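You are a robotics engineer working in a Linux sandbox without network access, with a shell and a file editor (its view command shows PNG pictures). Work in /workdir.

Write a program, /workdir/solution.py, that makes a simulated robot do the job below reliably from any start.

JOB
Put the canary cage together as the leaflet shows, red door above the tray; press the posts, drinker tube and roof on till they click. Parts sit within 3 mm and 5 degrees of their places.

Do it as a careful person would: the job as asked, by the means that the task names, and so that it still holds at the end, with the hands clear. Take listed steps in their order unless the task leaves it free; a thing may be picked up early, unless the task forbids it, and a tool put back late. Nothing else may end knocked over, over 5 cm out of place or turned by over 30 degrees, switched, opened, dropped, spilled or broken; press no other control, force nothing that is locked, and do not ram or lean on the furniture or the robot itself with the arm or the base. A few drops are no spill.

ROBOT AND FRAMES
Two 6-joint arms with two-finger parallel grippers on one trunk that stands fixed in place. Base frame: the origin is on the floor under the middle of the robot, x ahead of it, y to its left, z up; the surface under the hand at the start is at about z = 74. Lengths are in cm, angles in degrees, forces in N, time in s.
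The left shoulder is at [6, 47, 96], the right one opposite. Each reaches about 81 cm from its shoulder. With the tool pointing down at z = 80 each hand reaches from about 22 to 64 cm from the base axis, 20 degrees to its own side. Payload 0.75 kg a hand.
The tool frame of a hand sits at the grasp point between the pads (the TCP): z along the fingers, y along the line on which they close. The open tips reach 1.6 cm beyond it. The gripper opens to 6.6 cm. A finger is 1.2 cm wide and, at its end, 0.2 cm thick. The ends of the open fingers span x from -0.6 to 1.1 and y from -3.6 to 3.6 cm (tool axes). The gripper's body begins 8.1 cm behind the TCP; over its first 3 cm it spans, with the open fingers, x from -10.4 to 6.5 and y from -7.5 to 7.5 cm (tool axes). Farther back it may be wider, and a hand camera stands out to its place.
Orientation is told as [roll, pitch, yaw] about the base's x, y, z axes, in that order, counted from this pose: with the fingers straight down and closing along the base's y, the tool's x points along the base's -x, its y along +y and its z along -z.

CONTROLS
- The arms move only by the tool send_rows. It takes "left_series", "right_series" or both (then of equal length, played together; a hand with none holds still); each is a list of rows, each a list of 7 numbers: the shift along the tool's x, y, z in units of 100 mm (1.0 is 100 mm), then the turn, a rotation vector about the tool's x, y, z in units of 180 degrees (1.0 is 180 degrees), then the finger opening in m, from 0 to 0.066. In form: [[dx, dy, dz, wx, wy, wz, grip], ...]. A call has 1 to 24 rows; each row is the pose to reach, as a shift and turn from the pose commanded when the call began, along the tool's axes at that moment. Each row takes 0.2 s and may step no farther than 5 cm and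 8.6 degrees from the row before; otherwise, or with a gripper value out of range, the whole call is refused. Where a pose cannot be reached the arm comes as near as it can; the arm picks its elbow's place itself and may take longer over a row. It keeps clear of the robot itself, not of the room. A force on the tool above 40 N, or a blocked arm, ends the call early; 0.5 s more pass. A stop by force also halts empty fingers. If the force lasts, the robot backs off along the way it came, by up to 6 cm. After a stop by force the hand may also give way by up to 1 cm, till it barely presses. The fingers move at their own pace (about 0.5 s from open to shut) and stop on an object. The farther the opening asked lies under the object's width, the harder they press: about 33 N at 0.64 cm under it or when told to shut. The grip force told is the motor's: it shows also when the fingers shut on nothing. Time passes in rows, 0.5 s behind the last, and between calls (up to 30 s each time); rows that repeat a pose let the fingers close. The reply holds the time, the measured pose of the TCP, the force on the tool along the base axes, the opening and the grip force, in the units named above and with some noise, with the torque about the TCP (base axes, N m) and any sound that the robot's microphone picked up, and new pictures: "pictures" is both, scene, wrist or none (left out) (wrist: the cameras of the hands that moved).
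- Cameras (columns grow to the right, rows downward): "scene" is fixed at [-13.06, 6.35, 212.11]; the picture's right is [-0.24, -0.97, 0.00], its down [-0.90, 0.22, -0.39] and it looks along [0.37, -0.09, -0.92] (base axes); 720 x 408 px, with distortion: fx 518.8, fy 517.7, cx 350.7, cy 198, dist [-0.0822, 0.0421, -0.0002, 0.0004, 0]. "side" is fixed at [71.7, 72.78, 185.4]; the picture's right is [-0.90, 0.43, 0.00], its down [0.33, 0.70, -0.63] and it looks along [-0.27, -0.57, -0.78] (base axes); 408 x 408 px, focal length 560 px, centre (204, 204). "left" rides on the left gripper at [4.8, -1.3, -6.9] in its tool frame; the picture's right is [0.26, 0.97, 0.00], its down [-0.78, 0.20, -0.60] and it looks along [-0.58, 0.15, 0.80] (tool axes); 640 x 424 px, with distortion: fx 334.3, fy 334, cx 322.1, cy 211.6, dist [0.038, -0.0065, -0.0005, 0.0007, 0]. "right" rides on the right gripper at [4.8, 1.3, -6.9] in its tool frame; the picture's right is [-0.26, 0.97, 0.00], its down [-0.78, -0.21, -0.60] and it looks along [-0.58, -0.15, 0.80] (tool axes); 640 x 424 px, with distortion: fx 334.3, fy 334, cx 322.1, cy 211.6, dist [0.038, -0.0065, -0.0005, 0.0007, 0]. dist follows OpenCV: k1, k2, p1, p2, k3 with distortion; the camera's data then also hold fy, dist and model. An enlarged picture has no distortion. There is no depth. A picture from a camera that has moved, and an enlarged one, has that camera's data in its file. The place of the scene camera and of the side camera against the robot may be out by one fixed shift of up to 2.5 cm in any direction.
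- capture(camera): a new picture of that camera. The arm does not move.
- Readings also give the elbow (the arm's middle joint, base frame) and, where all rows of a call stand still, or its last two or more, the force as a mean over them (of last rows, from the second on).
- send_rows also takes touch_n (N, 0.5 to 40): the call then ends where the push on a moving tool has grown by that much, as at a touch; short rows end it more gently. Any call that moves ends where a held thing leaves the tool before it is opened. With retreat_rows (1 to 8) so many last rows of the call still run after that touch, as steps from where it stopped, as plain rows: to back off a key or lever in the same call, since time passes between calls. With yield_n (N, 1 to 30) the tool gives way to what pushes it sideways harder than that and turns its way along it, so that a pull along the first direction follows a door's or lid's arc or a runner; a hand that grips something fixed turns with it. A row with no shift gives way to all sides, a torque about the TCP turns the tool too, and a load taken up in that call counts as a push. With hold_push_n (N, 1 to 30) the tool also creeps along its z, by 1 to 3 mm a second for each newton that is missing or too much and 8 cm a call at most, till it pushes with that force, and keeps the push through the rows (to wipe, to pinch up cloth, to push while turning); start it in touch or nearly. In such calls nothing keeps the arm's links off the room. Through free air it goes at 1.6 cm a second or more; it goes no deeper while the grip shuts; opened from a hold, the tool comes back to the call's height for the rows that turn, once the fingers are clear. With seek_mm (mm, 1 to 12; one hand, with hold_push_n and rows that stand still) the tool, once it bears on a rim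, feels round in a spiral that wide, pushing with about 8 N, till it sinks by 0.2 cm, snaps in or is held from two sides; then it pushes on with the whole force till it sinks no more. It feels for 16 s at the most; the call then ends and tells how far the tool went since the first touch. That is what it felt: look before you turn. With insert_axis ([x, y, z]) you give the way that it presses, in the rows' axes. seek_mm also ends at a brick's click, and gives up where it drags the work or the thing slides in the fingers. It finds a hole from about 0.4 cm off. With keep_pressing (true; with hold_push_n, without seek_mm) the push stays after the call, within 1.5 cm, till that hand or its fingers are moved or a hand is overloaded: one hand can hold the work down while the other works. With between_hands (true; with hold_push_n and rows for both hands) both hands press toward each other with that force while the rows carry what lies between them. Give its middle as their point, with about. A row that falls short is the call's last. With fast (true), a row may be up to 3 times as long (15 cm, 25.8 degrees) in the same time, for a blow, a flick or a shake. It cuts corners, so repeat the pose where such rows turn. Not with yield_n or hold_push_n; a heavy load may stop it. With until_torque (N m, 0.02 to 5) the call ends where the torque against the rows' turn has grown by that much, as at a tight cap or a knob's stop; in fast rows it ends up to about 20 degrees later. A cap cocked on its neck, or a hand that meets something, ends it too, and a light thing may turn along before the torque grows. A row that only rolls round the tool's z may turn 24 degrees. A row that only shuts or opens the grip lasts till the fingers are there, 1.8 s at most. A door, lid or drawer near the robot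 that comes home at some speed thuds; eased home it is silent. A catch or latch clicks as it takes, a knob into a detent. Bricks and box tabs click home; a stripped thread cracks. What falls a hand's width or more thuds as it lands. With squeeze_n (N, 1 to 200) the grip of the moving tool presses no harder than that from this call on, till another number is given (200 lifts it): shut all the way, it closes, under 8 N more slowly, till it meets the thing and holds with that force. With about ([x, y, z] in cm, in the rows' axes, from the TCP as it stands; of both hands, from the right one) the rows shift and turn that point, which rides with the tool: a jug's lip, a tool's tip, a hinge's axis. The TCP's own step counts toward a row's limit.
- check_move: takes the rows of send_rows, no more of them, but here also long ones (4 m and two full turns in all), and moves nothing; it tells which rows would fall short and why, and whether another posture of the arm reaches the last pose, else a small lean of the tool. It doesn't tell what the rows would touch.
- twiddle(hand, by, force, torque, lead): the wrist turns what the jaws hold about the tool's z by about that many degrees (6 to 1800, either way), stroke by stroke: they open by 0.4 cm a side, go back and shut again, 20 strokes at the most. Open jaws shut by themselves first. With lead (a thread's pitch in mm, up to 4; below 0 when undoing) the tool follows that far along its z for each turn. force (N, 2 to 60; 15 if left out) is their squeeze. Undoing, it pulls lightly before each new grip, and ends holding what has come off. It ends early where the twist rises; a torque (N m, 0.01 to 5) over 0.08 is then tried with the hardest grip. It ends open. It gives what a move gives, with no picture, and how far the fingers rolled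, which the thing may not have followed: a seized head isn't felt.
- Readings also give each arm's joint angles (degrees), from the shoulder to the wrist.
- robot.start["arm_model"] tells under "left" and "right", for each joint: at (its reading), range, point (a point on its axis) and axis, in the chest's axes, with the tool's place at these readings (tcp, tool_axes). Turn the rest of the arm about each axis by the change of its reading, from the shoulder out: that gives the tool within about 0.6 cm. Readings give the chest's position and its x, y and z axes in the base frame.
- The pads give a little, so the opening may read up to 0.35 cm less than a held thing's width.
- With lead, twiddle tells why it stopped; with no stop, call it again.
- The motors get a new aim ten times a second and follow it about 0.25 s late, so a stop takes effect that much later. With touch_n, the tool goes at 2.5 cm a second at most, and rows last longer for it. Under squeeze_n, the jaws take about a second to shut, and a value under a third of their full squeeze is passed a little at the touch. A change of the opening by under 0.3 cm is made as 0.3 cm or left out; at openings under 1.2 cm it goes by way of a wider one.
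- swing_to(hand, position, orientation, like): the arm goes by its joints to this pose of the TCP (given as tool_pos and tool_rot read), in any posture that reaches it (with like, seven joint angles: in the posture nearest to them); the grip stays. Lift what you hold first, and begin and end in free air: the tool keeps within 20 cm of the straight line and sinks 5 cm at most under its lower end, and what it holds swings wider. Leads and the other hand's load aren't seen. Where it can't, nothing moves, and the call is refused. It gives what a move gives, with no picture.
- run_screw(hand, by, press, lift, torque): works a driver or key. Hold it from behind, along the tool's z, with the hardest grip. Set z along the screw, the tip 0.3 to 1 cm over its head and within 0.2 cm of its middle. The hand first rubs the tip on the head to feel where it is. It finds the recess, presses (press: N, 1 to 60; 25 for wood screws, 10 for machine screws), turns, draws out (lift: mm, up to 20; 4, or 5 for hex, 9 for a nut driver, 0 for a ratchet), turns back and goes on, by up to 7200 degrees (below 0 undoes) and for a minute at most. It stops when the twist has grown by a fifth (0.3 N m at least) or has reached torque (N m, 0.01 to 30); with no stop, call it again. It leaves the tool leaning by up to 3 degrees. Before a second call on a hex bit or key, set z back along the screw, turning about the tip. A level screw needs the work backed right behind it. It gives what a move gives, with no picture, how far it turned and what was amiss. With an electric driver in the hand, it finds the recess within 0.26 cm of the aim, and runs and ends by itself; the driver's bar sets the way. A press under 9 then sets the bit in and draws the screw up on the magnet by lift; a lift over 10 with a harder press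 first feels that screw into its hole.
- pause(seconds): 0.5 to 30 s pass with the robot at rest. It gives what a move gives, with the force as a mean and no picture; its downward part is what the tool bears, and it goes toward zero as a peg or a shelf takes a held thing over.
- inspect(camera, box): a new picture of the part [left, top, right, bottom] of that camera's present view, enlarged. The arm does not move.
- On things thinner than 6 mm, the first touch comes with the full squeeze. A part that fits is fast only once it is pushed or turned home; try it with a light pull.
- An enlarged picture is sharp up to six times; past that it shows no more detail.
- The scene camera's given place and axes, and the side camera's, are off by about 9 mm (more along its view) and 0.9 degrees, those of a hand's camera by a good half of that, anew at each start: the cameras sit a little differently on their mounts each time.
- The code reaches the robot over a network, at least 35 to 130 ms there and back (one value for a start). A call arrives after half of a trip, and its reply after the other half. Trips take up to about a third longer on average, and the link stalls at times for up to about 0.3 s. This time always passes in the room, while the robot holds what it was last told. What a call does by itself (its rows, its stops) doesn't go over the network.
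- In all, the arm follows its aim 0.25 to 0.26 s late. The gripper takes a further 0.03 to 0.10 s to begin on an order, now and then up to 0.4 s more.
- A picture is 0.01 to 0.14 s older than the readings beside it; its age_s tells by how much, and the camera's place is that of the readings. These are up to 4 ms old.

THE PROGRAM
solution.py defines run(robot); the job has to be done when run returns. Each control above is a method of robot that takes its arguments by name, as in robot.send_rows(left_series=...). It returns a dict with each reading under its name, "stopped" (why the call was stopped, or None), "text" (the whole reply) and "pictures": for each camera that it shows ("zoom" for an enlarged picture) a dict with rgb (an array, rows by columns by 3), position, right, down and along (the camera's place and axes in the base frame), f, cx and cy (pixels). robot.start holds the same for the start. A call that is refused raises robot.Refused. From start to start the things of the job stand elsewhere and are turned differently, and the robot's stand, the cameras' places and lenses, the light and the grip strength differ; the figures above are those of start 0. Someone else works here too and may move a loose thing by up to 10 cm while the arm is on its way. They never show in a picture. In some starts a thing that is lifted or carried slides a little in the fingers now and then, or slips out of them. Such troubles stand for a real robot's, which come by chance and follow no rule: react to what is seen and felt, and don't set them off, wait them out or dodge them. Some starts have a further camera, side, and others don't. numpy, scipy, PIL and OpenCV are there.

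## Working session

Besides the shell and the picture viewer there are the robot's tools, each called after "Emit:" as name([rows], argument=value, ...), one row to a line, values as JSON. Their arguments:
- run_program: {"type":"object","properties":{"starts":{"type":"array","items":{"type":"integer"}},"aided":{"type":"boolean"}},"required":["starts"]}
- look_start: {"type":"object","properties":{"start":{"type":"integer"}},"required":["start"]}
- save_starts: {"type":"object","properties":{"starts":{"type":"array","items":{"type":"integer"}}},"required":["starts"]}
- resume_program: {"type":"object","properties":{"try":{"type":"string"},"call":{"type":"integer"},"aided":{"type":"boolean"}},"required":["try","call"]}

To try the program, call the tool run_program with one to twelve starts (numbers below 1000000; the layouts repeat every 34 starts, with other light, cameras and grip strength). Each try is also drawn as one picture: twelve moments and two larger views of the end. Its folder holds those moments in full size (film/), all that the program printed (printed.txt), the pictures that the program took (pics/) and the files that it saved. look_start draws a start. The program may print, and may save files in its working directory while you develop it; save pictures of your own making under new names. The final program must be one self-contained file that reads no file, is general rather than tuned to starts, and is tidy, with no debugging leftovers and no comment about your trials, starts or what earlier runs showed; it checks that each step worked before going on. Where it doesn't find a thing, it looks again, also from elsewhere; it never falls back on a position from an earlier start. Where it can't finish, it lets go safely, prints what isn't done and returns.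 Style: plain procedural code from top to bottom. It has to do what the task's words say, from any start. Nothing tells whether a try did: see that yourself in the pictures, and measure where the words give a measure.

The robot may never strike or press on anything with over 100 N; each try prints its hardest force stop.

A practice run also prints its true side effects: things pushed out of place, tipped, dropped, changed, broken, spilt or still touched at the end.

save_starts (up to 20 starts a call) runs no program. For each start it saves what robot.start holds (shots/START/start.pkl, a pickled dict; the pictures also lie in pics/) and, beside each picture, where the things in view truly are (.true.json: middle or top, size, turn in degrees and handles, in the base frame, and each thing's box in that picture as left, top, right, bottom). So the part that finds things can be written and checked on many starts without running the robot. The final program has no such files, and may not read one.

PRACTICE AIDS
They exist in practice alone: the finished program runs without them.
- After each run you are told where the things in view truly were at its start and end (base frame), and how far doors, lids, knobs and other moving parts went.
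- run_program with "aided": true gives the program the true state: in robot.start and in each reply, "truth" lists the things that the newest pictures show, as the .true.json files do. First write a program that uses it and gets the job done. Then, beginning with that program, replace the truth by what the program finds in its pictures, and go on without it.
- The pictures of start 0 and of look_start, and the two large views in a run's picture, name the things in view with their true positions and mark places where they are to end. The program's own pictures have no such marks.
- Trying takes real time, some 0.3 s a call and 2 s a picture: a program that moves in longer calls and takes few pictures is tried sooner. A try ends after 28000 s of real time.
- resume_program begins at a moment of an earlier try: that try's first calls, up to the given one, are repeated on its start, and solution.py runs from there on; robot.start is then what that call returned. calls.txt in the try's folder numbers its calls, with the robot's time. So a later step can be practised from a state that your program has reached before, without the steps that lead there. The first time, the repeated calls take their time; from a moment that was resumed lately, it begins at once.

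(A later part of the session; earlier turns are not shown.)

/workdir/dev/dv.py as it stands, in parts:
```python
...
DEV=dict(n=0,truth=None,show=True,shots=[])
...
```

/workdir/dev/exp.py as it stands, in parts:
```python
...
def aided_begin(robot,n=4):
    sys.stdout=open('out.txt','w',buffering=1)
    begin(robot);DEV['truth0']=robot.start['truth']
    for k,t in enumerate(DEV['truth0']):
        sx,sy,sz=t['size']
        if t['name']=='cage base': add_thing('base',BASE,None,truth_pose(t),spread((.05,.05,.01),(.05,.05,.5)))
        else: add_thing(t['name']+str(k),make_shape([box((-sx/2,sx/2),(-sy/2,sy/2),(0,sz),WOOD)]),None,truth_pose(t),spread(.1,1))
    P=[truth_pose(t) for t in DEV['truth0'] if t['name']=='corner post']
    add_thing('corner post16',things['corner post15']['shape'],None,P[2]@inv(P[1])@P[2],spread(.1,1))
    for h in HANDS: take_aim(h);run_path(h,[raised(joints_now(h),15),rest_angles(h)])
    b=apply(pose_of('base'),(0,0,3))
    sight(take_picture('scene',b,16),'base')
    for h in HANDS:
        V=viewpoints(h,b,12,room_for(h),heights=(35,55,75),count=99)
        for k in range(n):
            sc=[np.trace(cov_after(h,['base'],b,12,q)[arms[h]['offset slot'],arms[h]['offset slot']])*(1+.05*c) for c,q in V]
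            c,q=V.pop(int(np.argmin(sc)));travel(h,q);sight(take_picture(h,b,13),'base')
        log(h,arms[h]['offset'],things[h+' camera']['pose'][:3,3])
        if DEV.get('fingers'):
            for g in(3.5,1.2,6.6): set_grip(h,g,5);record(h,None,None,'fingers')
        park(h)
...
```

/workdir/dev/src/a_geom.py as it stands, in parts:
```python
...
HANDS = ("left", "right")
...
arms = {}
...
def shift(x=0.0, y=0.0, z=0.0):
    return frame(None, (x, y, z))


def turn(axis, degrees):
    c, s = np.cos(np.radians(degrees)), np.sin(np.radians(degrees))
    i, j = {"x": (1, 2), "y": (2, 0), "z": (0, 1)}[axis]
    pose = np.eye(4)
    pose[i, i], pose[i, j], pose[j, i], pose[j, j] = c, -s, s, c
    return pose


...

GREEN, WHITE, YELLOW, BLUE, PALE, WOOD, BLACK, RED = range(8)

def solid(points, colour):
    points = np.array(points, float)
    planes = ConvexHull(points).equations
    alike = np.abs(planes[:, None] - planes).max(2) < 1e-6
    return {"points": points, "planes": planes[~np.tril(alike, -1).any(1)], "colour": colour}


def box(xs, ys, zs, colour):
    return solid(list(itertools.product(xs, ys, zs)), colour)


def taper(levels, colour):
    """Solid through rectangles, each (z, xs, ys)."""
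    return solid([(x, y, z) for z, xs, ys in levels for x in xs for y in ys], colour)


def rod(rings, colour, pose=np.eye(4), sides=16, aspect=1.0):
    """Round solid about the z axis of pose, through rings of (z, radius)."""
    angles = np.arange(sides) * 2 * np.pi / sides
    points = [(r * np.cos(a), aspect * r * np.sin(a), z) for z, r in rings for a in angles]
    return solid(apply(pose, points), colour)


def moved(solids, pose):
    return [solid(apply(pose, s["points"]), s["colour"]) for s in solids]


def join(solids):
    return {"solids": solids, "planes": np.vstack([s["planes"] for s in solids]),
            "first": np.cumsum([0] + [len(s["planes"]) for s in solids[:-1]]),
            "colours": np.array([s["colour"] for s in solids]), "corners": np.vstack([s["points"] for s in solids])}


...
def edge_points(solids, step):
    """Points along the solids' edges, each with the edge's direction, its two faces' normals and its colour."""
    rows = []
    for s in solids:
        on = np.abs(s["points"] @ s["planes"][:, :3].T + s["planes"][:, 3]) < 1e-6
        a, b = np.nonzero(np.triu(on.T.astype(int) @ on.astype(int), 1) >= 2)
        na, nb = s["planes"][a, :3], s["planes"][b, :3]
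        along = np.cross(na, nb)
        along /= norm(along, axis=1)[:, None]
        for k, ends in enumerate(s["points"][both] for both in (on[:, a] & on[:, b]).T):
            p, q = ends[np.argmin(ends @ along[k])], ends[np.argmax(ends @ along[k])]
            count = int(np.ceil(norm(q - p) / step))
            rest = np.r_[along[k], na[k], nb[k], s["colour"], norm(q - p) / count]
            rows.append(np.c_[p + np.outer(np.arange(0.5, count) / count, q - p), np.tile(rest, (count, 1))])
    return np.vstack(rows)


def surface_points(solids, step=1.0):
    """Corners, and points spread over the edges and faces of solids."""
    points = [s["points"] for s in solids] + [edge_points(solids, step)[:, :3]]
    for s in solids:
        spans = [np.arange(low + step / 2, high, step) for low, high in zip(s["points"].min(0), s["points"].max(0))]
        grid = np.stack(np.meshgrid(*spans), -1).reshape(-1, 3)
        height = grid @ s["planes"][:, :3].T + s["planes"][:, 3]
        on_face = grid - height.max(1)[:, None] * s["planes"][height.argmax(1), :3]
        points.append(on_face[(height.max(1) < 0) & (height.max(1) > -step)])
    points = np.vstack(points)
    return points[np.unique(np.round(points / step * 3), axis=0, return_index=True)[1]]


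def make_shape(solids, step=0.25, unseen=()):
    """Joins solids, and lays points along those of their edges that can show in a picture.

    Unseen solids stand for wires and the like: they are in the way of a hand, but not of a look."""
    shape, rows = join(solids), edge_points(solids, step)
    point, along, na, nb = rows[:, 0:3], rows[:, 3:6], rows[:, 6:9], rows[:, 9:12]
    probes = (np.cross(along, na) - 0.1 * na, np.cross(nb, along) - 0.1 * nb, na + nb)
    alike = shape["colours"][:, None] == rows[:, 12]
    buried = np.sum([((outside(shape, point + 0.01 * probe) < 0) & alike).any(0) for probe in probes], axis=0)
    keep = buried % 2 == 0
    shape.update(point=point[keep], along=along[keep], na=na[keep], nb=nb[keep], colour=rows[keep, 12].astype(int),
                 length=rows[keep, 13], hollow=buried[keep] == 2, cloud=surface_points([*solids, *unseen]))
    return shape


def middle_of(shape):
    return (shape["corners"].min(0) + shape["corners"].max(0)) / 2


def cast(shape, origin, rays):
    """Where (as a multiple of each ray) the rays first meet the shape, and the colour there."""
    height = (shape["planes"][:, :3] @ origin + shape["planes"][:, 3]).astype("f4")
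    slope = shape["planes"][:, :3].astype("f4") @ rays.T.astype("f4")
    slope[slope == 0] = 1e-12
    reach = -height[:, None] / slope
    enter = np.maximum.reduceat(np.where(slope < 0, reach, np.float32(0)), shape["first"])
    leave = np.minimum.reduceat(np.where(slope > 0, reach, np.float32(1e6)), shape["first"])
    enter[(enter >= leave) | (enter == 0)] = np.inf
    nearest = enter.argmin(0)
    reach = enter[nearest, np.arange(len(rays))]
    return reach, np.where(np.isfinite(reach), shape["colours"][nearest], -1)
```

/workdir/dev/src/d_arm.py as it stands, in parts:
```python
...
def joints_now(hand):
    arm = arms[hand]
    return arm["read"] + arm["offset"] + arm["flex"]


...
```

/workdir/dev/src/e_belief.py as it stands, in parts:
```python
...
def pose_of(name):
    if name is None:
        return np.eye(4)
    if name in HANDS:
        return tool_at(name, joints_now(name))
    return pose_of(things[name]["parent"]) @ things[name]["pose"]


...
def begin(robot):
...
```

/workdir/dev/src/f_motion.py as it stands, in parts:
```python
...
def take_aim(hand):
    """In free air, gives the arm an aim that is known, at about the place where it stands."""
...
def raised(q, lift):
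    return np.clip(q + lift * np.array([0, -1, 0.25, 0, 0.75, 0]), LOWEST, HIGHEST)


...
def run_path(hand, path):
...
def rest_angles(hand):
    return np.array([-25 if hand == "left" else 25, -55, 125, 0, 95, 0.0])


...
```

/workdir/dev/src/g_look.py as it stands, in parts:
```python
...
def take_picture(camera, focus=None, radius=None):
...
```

View /workdir/dev/o.png

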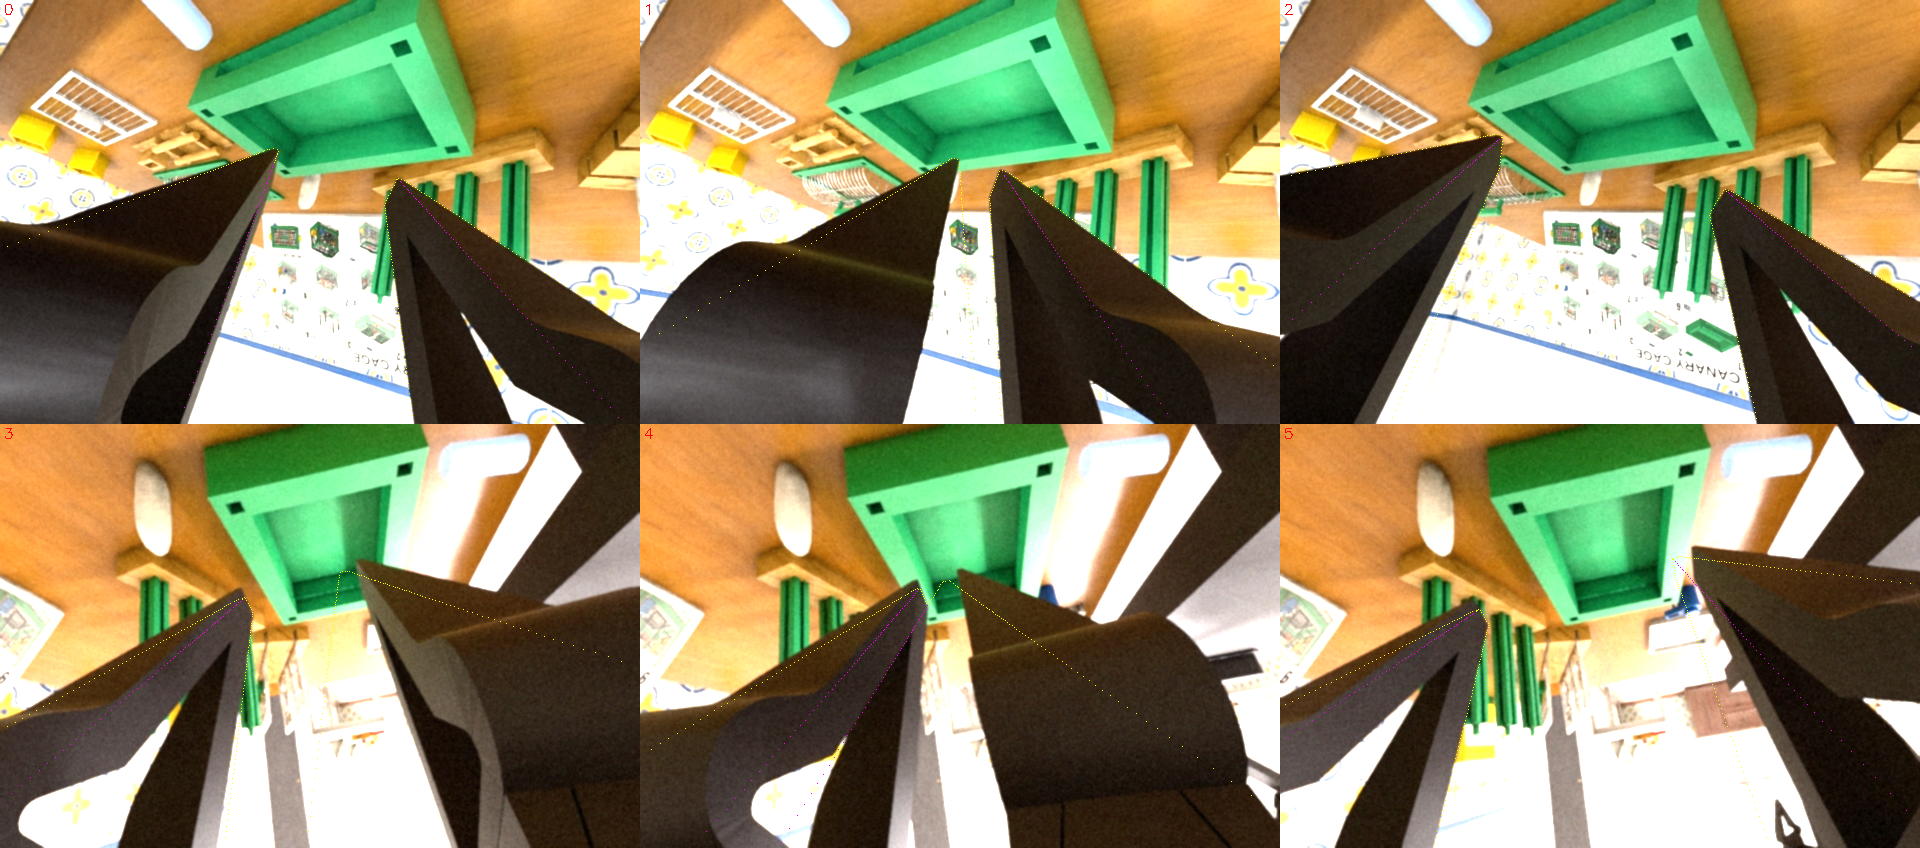

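```bash
cd /workdir/dev; python3 - <<'E'
import re
p='src/a_geom.py';s=open(p).read()
s=s.replace('''GREEN, WHITE, YELLOW, BLUE, PALE, WOOD, BLACK, RED = range(8)''','''GREEN, WHITE, YELLOW, BLUE, PALE, WOOD, BLACK, RED, PINE = range(9)''')
s=s.replace('''            count = int(np.ceil(norm(q - p) / step))
''','''            count = int(norm(q - p) / step) + 1
''')
s=s.replace('''def join(solids):''','''def mirrored(solids, axis=0):
    """The solids and their mirror images along an axis."""
    return solids + moved(solids, np.diag(np.where(np.arange(4) == axis, -1.0, 1.0)))


def join(solids):''')
s=s.replace('''    points = np.vstack(points)
    return points[np.unique(np.round(points / step * 3), axis=0, return_index=True)[1]]''','''    points = np.vstack(points)
    return points[np.unique(np.round(points / step * 2), axis=0, return_index=True)[1]]''')
s=s.replace('''                 length=rows[keep, 13], hollow=buried[keep] == 2, cloud=surface_points([*solids, *unseen]))''','''                 length=rows[keep, 13], hollow=buried[keep] == 2, cloud=surface_points([*solids, *unseen], 1.5),
                 fine=surface_points([*solids, *unseen], 0.5))''')
s=s.replace('''def cast(shape''','''def radius_of(shape):
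    return norm(shape["corners"] - middle_of(shape), axis=1).max()


def cast(shape''')
open(p,'w').write(s)
E
cat > src/b_shapes.py <<'E'


# ---------------------------------------------------------------- the parts, each upright in its own frame
# The cage's frame is the base's: at the middle of its underside, x along it, the tray slot towards -y.

def base_shape():
    ends = [box((8.42, 11.4), (-7.4, 7.4), (0.3, 2.6), GREEN), box((9, 9.48), (-7.4, 7.4), (2.6, 4.6), GREEN),
            box((10.52, 11.4), (-7.4, 7.4), (2.6, 4.6), GREEN)]
    ends += [box((9.48, 10.52), ys, (2.6, 4.6), GREEN) for ys in ((-7.4, -6.52), (-5.48, 5.48), (6.52, 7.4))]
    return make_shape([box((-11.4, 11.4), (-7.4, 7.4), (0.03, 0.3), GREEN), box((-9, 9), (5.2, 7.4), (0.3, 4.6), GREEN),
                       box((-9, 9), (-7.4, -5.2), (2.1, 4.6), GREEN), *mirrored(ends)])


def grille_shape():
    rim = mirrored([box((8.3, 8.9), (-5.1, 5.1), (0, 0.4), WHITE)]) + mirrored([box((-8.9, 8.9), (4.6, 5.1), (0, 0.4), WHITE)], 1)
    return make_shape([box((-0.6, 0.6), (-5.1, 5.1), (0, 0.4), WHITE), box((-0.28, 0.28), (-1.58, 1.58), (0.4, 2.2), WHITE), *rim],
                      unseen=[box((-8.3, 8.3), (-4.6, 4.6), (0.1, 0.3), WHITE)])


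def tray_shape():
    nose = solid([(x, 6.8, z) for x in (-8.3, 8.3) for z in (0, 1.5)] + [(x, 7.4, z) for x in (-8.05, 8.05) for z in (0.15, 1.35)], WHITE)
    return make_shape([box((-8.3, 8.3), (-5, 6.8), (0, 0.2), WHITE), box((-9, 9), (-5.4, -5), (0, 2), WHITE), nose,
                       box((-1.2, 1.2), (-7.4, -5.4), (0.3, 1.7), WHITE), box((-8.3, 8.3), (-5, -4.8), (0, 1.5), WHITE),
                       *mirrored([box((8, 8.3), (-5, 6.8), (0, 1.5), WHITE)])])


def post_solids():
    """The post's frame lies at the top of its peg."""
    rib = taper([(z, (gap, 0.9), (gap, 0.9)) for z, gap in ((0, 0.25), (13.6, 0.25), (14.1, 0.4))], GREEN)
    return [box((-0.4, 0.4), (-0.4, 0.4), (0, 14.1), GREEN), rod([(14.1, 0.35), (15.05, 0.35), (15.2, 0.2)], GREEN, sides=12),
            *mirrored(mirrored([rib]), 1)]


def post_shape():
    peg = taper([(z, (-half, half), (-half, half)) for z, half in ((0, 0.5), (-1.45, 0.5), (-1.7, 0.33))], GREEN)
    return make_shape([*post_solids(), peg], 0.2)


def panel_frame(half):
    wedge = taper([(0, (0.25 - half, half - 0.25), (-0.06, 0.06)), (0.4, (-half, half), (-0.2, 0.2)), (1, (-half, half), (-0.2, 0.2))], WHITE)
    return [wedge, box((-half, half), (-0.2, 0.2), (12.7, 13.9), WHITE), *mirrored([box((half - 0.8, half), (-0.2, 0.2), (1, 12.7), WHITE)])]


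def window(left, right, sill, top):
    return [box(xs, (-0.2, 0.2), zs, WHITE) for xs, zs in (
        ((left - 0.3, right + 0.3), (sill - 0.8, sill)), ((left - 0.3, right + 0.3), (top, top + 0.3)),
        ((left - 0.3, left), (sill, top)), ((right, right + 0.3), (sill, top)))]


def wires(half, left=0.0, right=0.0, sill=5.0, top=5.0):
    spans = [((-half, left), (1, 12.7)), ((right, half), (1, 12.7)), ((-half, half), (1, sill)), ((-half, half), (top, 12.7))]
    return [box(xs, (-0.08, 0.08), zs, WHITE) for xs, zs in spans]


def cradles():
    cheek = taper([(z, (inner, 0.95), (-0.1, 1.2)) for z, inner in ((6.4, 0.65), (7.5, 0.65), (7.9, 0.87))], GREEN)
    return mirrored(moved([box((-0.95, 0.95), (-0.1, 1.2), (6, 6.4), GREEN), *mirrored([cheek])], shift(4.5)))


def clip_panel_shape():
    clip = [box((-2, 2), (-0.2, 1.7), (4.4, 4.7), YELLOW), box((-2, 2), (-0.2, 0.2), (4.7, 7), YELLOW),
            box((-2, 2), (1.4, 1.7), (4.7, 7), YELLOW), *mirrored([box((1.7, 2), (0.2, 1.4), (4.7, 7), YELLOW)])]
    return make_shape([*panel_frame(9.5), *cradles(), *clip], unseen=wires(8.7))


def door_panel_shape():
    door = [box((-0.7, 0.7), (-0.4, 0), (8.9, 9.9), RED), box((-2.75, 2.75), (-0.25, -0.1), (9.7, 9.85), RED),
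            *mirrored([box((2.6, 2.75), (-0.25, -0.1), (1.2, 9.7), RED)])]
    return make_shape([*panel_frame(9.5), *cradles(), *door, *window(6.1, 8, 4.4, 8.2)], unseen=wires(8.7, 6.1, 8, 4.4, 8.2))


def end_panel_shape():
    return make_shape([*panel_frame(5.5), *window(-1.9, 1.9, 5, 9.2)], unseen=wires(4.7, -1.9, 1.9, 5, 9.2))


def perch_solid():
    return rod([(-5.65, 0.5), (-5.55, 0.6), (5.55, 0.6), (5.65, 0.5)], WOOD, turn("x", 90))


def cuttlebone_shape():
    rings = [(0, 0.82, 0.26), (0.4, 1.18, 0.36), (1.1, 1.45, 0.45), (2.2, 1.58, 0.5)]
    angles = np.arange(12) * np.pi / 6
    return make_shape([solid([(wide * np.cos(a), thick * np.sin(a), s * (3.5 - z))
                              for z, wide, thick in rings for a in angles for s in (-1, 1)], WHITE)], 0.15)


def foot_shape():
    hook = taper([(z, (-0.7, 0.7), (inner, 2.4)) for z, inner in ((2.4, 2.1), (1.9, 2.1), (1.6, 2.25))], BLUE)
    trough = [box((-0.7, 0.7), (1.6, 3.8), (2.4, 2.65), BLUE), box((-0.7, 0.7), (1.6, 1.84), (2.4, 3.4), BLUE),
              box((-0.7, 0.7), (3.56, 3.8), (2.4, 3.4), BLUE), *mirrored([box((0.46, 0.7), (1.6, 3.8), (2.4, 3.4), BLUE)])]
    return make_shape([rod([(0, 1.5), (3.4, 1.5)], BLUE, sides=24), rod([(3.4, 1.05), (4.05, 1.05), (4.2, 0.9)], BLUE, sides=20),
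                       box((-0.8, 0.8), (1, 1.6), (0, 3.4), BLUE), hook, *trough], 0.12)


def feeder_shape():
    hook = taper([(z, (-1.6, 1.6), (inner, 2)) for z, inner in ((3.7, 1.7), (3.2, 1.7), (2.9, 1.85))], YELLOW)
    return make_shape([box((-2.2, 2.2), (-2, 1.2), (0, 0.3), YELLOW), box((-2.2, 2.2), (-2, -1.75), (0, 4), YELLOW),
                       box((-2.2, 2.2), (0.95, 1.2), (0, 4), YELLOW), *mirrored([box((1.95, 2.2), (-2, 1.2), (0, 4), YELLOW)]),
                       box((-1.6, 1.6), (1.2, 2), (3.7, 4), YELLOW), hook], 0.15)


def roof_shape():
    rim = mirrored([box((9.2, 11.2), (-7.2, 7.2), (0, 0.6), GREEN)]) + mirrored([box((-11.2, 11.2), (5.4, 7.2), (0, 0.6), GREEN)], 1)
    dome = taper([(z, (-9.3, 9.3), (-half, half)) for z, half in ((0.6, 5.6), (2, 4.9), (3.2, 3.3), (3.9, 0.8))], WHITE)
    return make_shape([*rim, box((-3.12, 3.12), (-0.63, 0.63), (5.62, 6.86), GREEN),
                       *mirrored([box((2.42, 2.98), (-0.35, 0.35), (3.9, 5.62), GREEN)])], unseen=[dome])


def perch_rack_solids():
    bar = [box((-3, 3), (3.6, 4.4), (0.6, 1.2), WOOD), box((-1.15, 1.15), (3.6, 4.4), (1.2, 1.8), WOOD),
           *mirrored([box((2.45, 3), (3.6, 4.4), (1.2, 1.8), WOOD)])]
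    holder = [box((-1.4, 1.4), ys, (0.6, 2.8), WOOD) for ys in ((-12.2, -11.7), (-8.3, -7.8))]
    return [box((-3, 3), (-12.5, 7), (0, 0.6), WOOD), *mirrored(bar, 1), *holder,
            *mirrored([box((0.6, 1.4), (-12.2, -7.8), (0.6, 2.8), WOOD)])]


def panel_rack_shape():
    blocks = [box((-13.05, 13.05), ys, (0.6, 2.5), WOOD) for ys in ((0.26, 4.6), (5.1, 7.25))]
    return make_shape([box((-13.05, 13.05), (-7.25, 7.25), (0, 0.6), WOOD), *mirrored(blocks, 1)], 0.4)


def post_rack_shape():
    return make_shape([box((-2.2, 2.2), (-10, 10), (0, 2.3), WOOD)], 0.4)


def tube_shape():
    return make_shape([rod([(0, 1.39), (5.65, 1.39), (6.12, 1.1)], PALE, sides=24)], 0.15)


SHAPES = {"base": base_shape(), "grille": grille_shape(), "tray": tray_shape(), "post": post_shape(),
          "clip panel": clip_panel_shape(), "door panel": door_panel_shape(), "end panel": end_panel_shape(),
          "perch": make_shape([perch_solid()], 0.15), "cuttlebone": cuttlebone_shape(), "foot": foot_shape(),
          "feeder": feeder_shape(), "tube": tube_shape(), "roof": roof_shape(), "post rack": post_rack_shape(),
          "panel rack": panel_rack_shape(), "perch rack": make_shape(perch_rack_solids())}

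RACKED = {
    "post rack": {f"post {k + 1}": shift(0, 5 * k - 7.5, 2.3) for k in range(4)},
    "panel rack": {"end panel 1": shift(-7.2, -4.85, 0.6) @ turn("x", 2), "end panel 2": shift(7.2, -4.85, 0.6) @ turn("x", 2),
                   "door panel": shift(0, 0, 0.6) @ turn("x", -1.8),
                   "clip panel": shift(0, 4.85, 0.6) @ turn("z", 180) @ turn("x", -3)},
    "perch rack": {"perch 1": shift(-1.8, 0, 1.8), "perch 2": shift(1.8, 0, 1.8)}}


def kind_of(name):
    return name.rstrip(" 1234")
E
sed -i "s/add_thing('base',BASE/add_thing('base',SHAPES['base']/" exp.py
time python3 -c "
from dv import *
for k,s in SHAPES.items(): print(k,len(s['point']),len(s['cloud']),len(s['fine']),len(s['planes']))"
cat > /workdir/solution.py <<'E'
import sys; sys.path.insert(0,'/workdir/dev')
from dv import *
def run(robot):
    begin(robot);out={}
    for h in HANDS: take_aim(h);run_path(h,[raised(joints_now(h),15),rest_angles(h)])
    def keep(tag,cam,f=None,r=None):
        take_picture(cam,f,r);out[tag]=dict(shot=next(iter(DEV['reply']['pictures'].values())),reads={h:arms[h]['read'] for h in HANDS},eye=pose_of(cam+' camera'))
    keep('scene','scene')
    for i,y in enumerate((-35,22)): keep(f'half{i}','scene',(45,y,76),30)
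    for h in HANDS: keep(h,h)
    out['start']={k:v for k,v in robot.start.items()}
    pickle.dump(out,open('survey.pkl','wb'))
E
```

```text
base 1789 621 6012 90
grille 1184 204 940 36
tray 1389 194 1255 42
post 1244 132 991 74
clip panel 1758 227 1612 98
door panel 2152 260 1697 116
end panel 1168 134 1025 52
perch 1360 90 456 50
cuttlebone 1432 78 465 158
foot 1551 125 643 111
feeder 826 85 453 43
tube 1200 100 552 50
roof 1472 516 3507 42
post rack 276 162 1230 6
panel rack 1296 499 6378 30
perch rack 1132 207 1400 78
real	0m1.769s
user	0m1.668s
sys	0m0.094s
```

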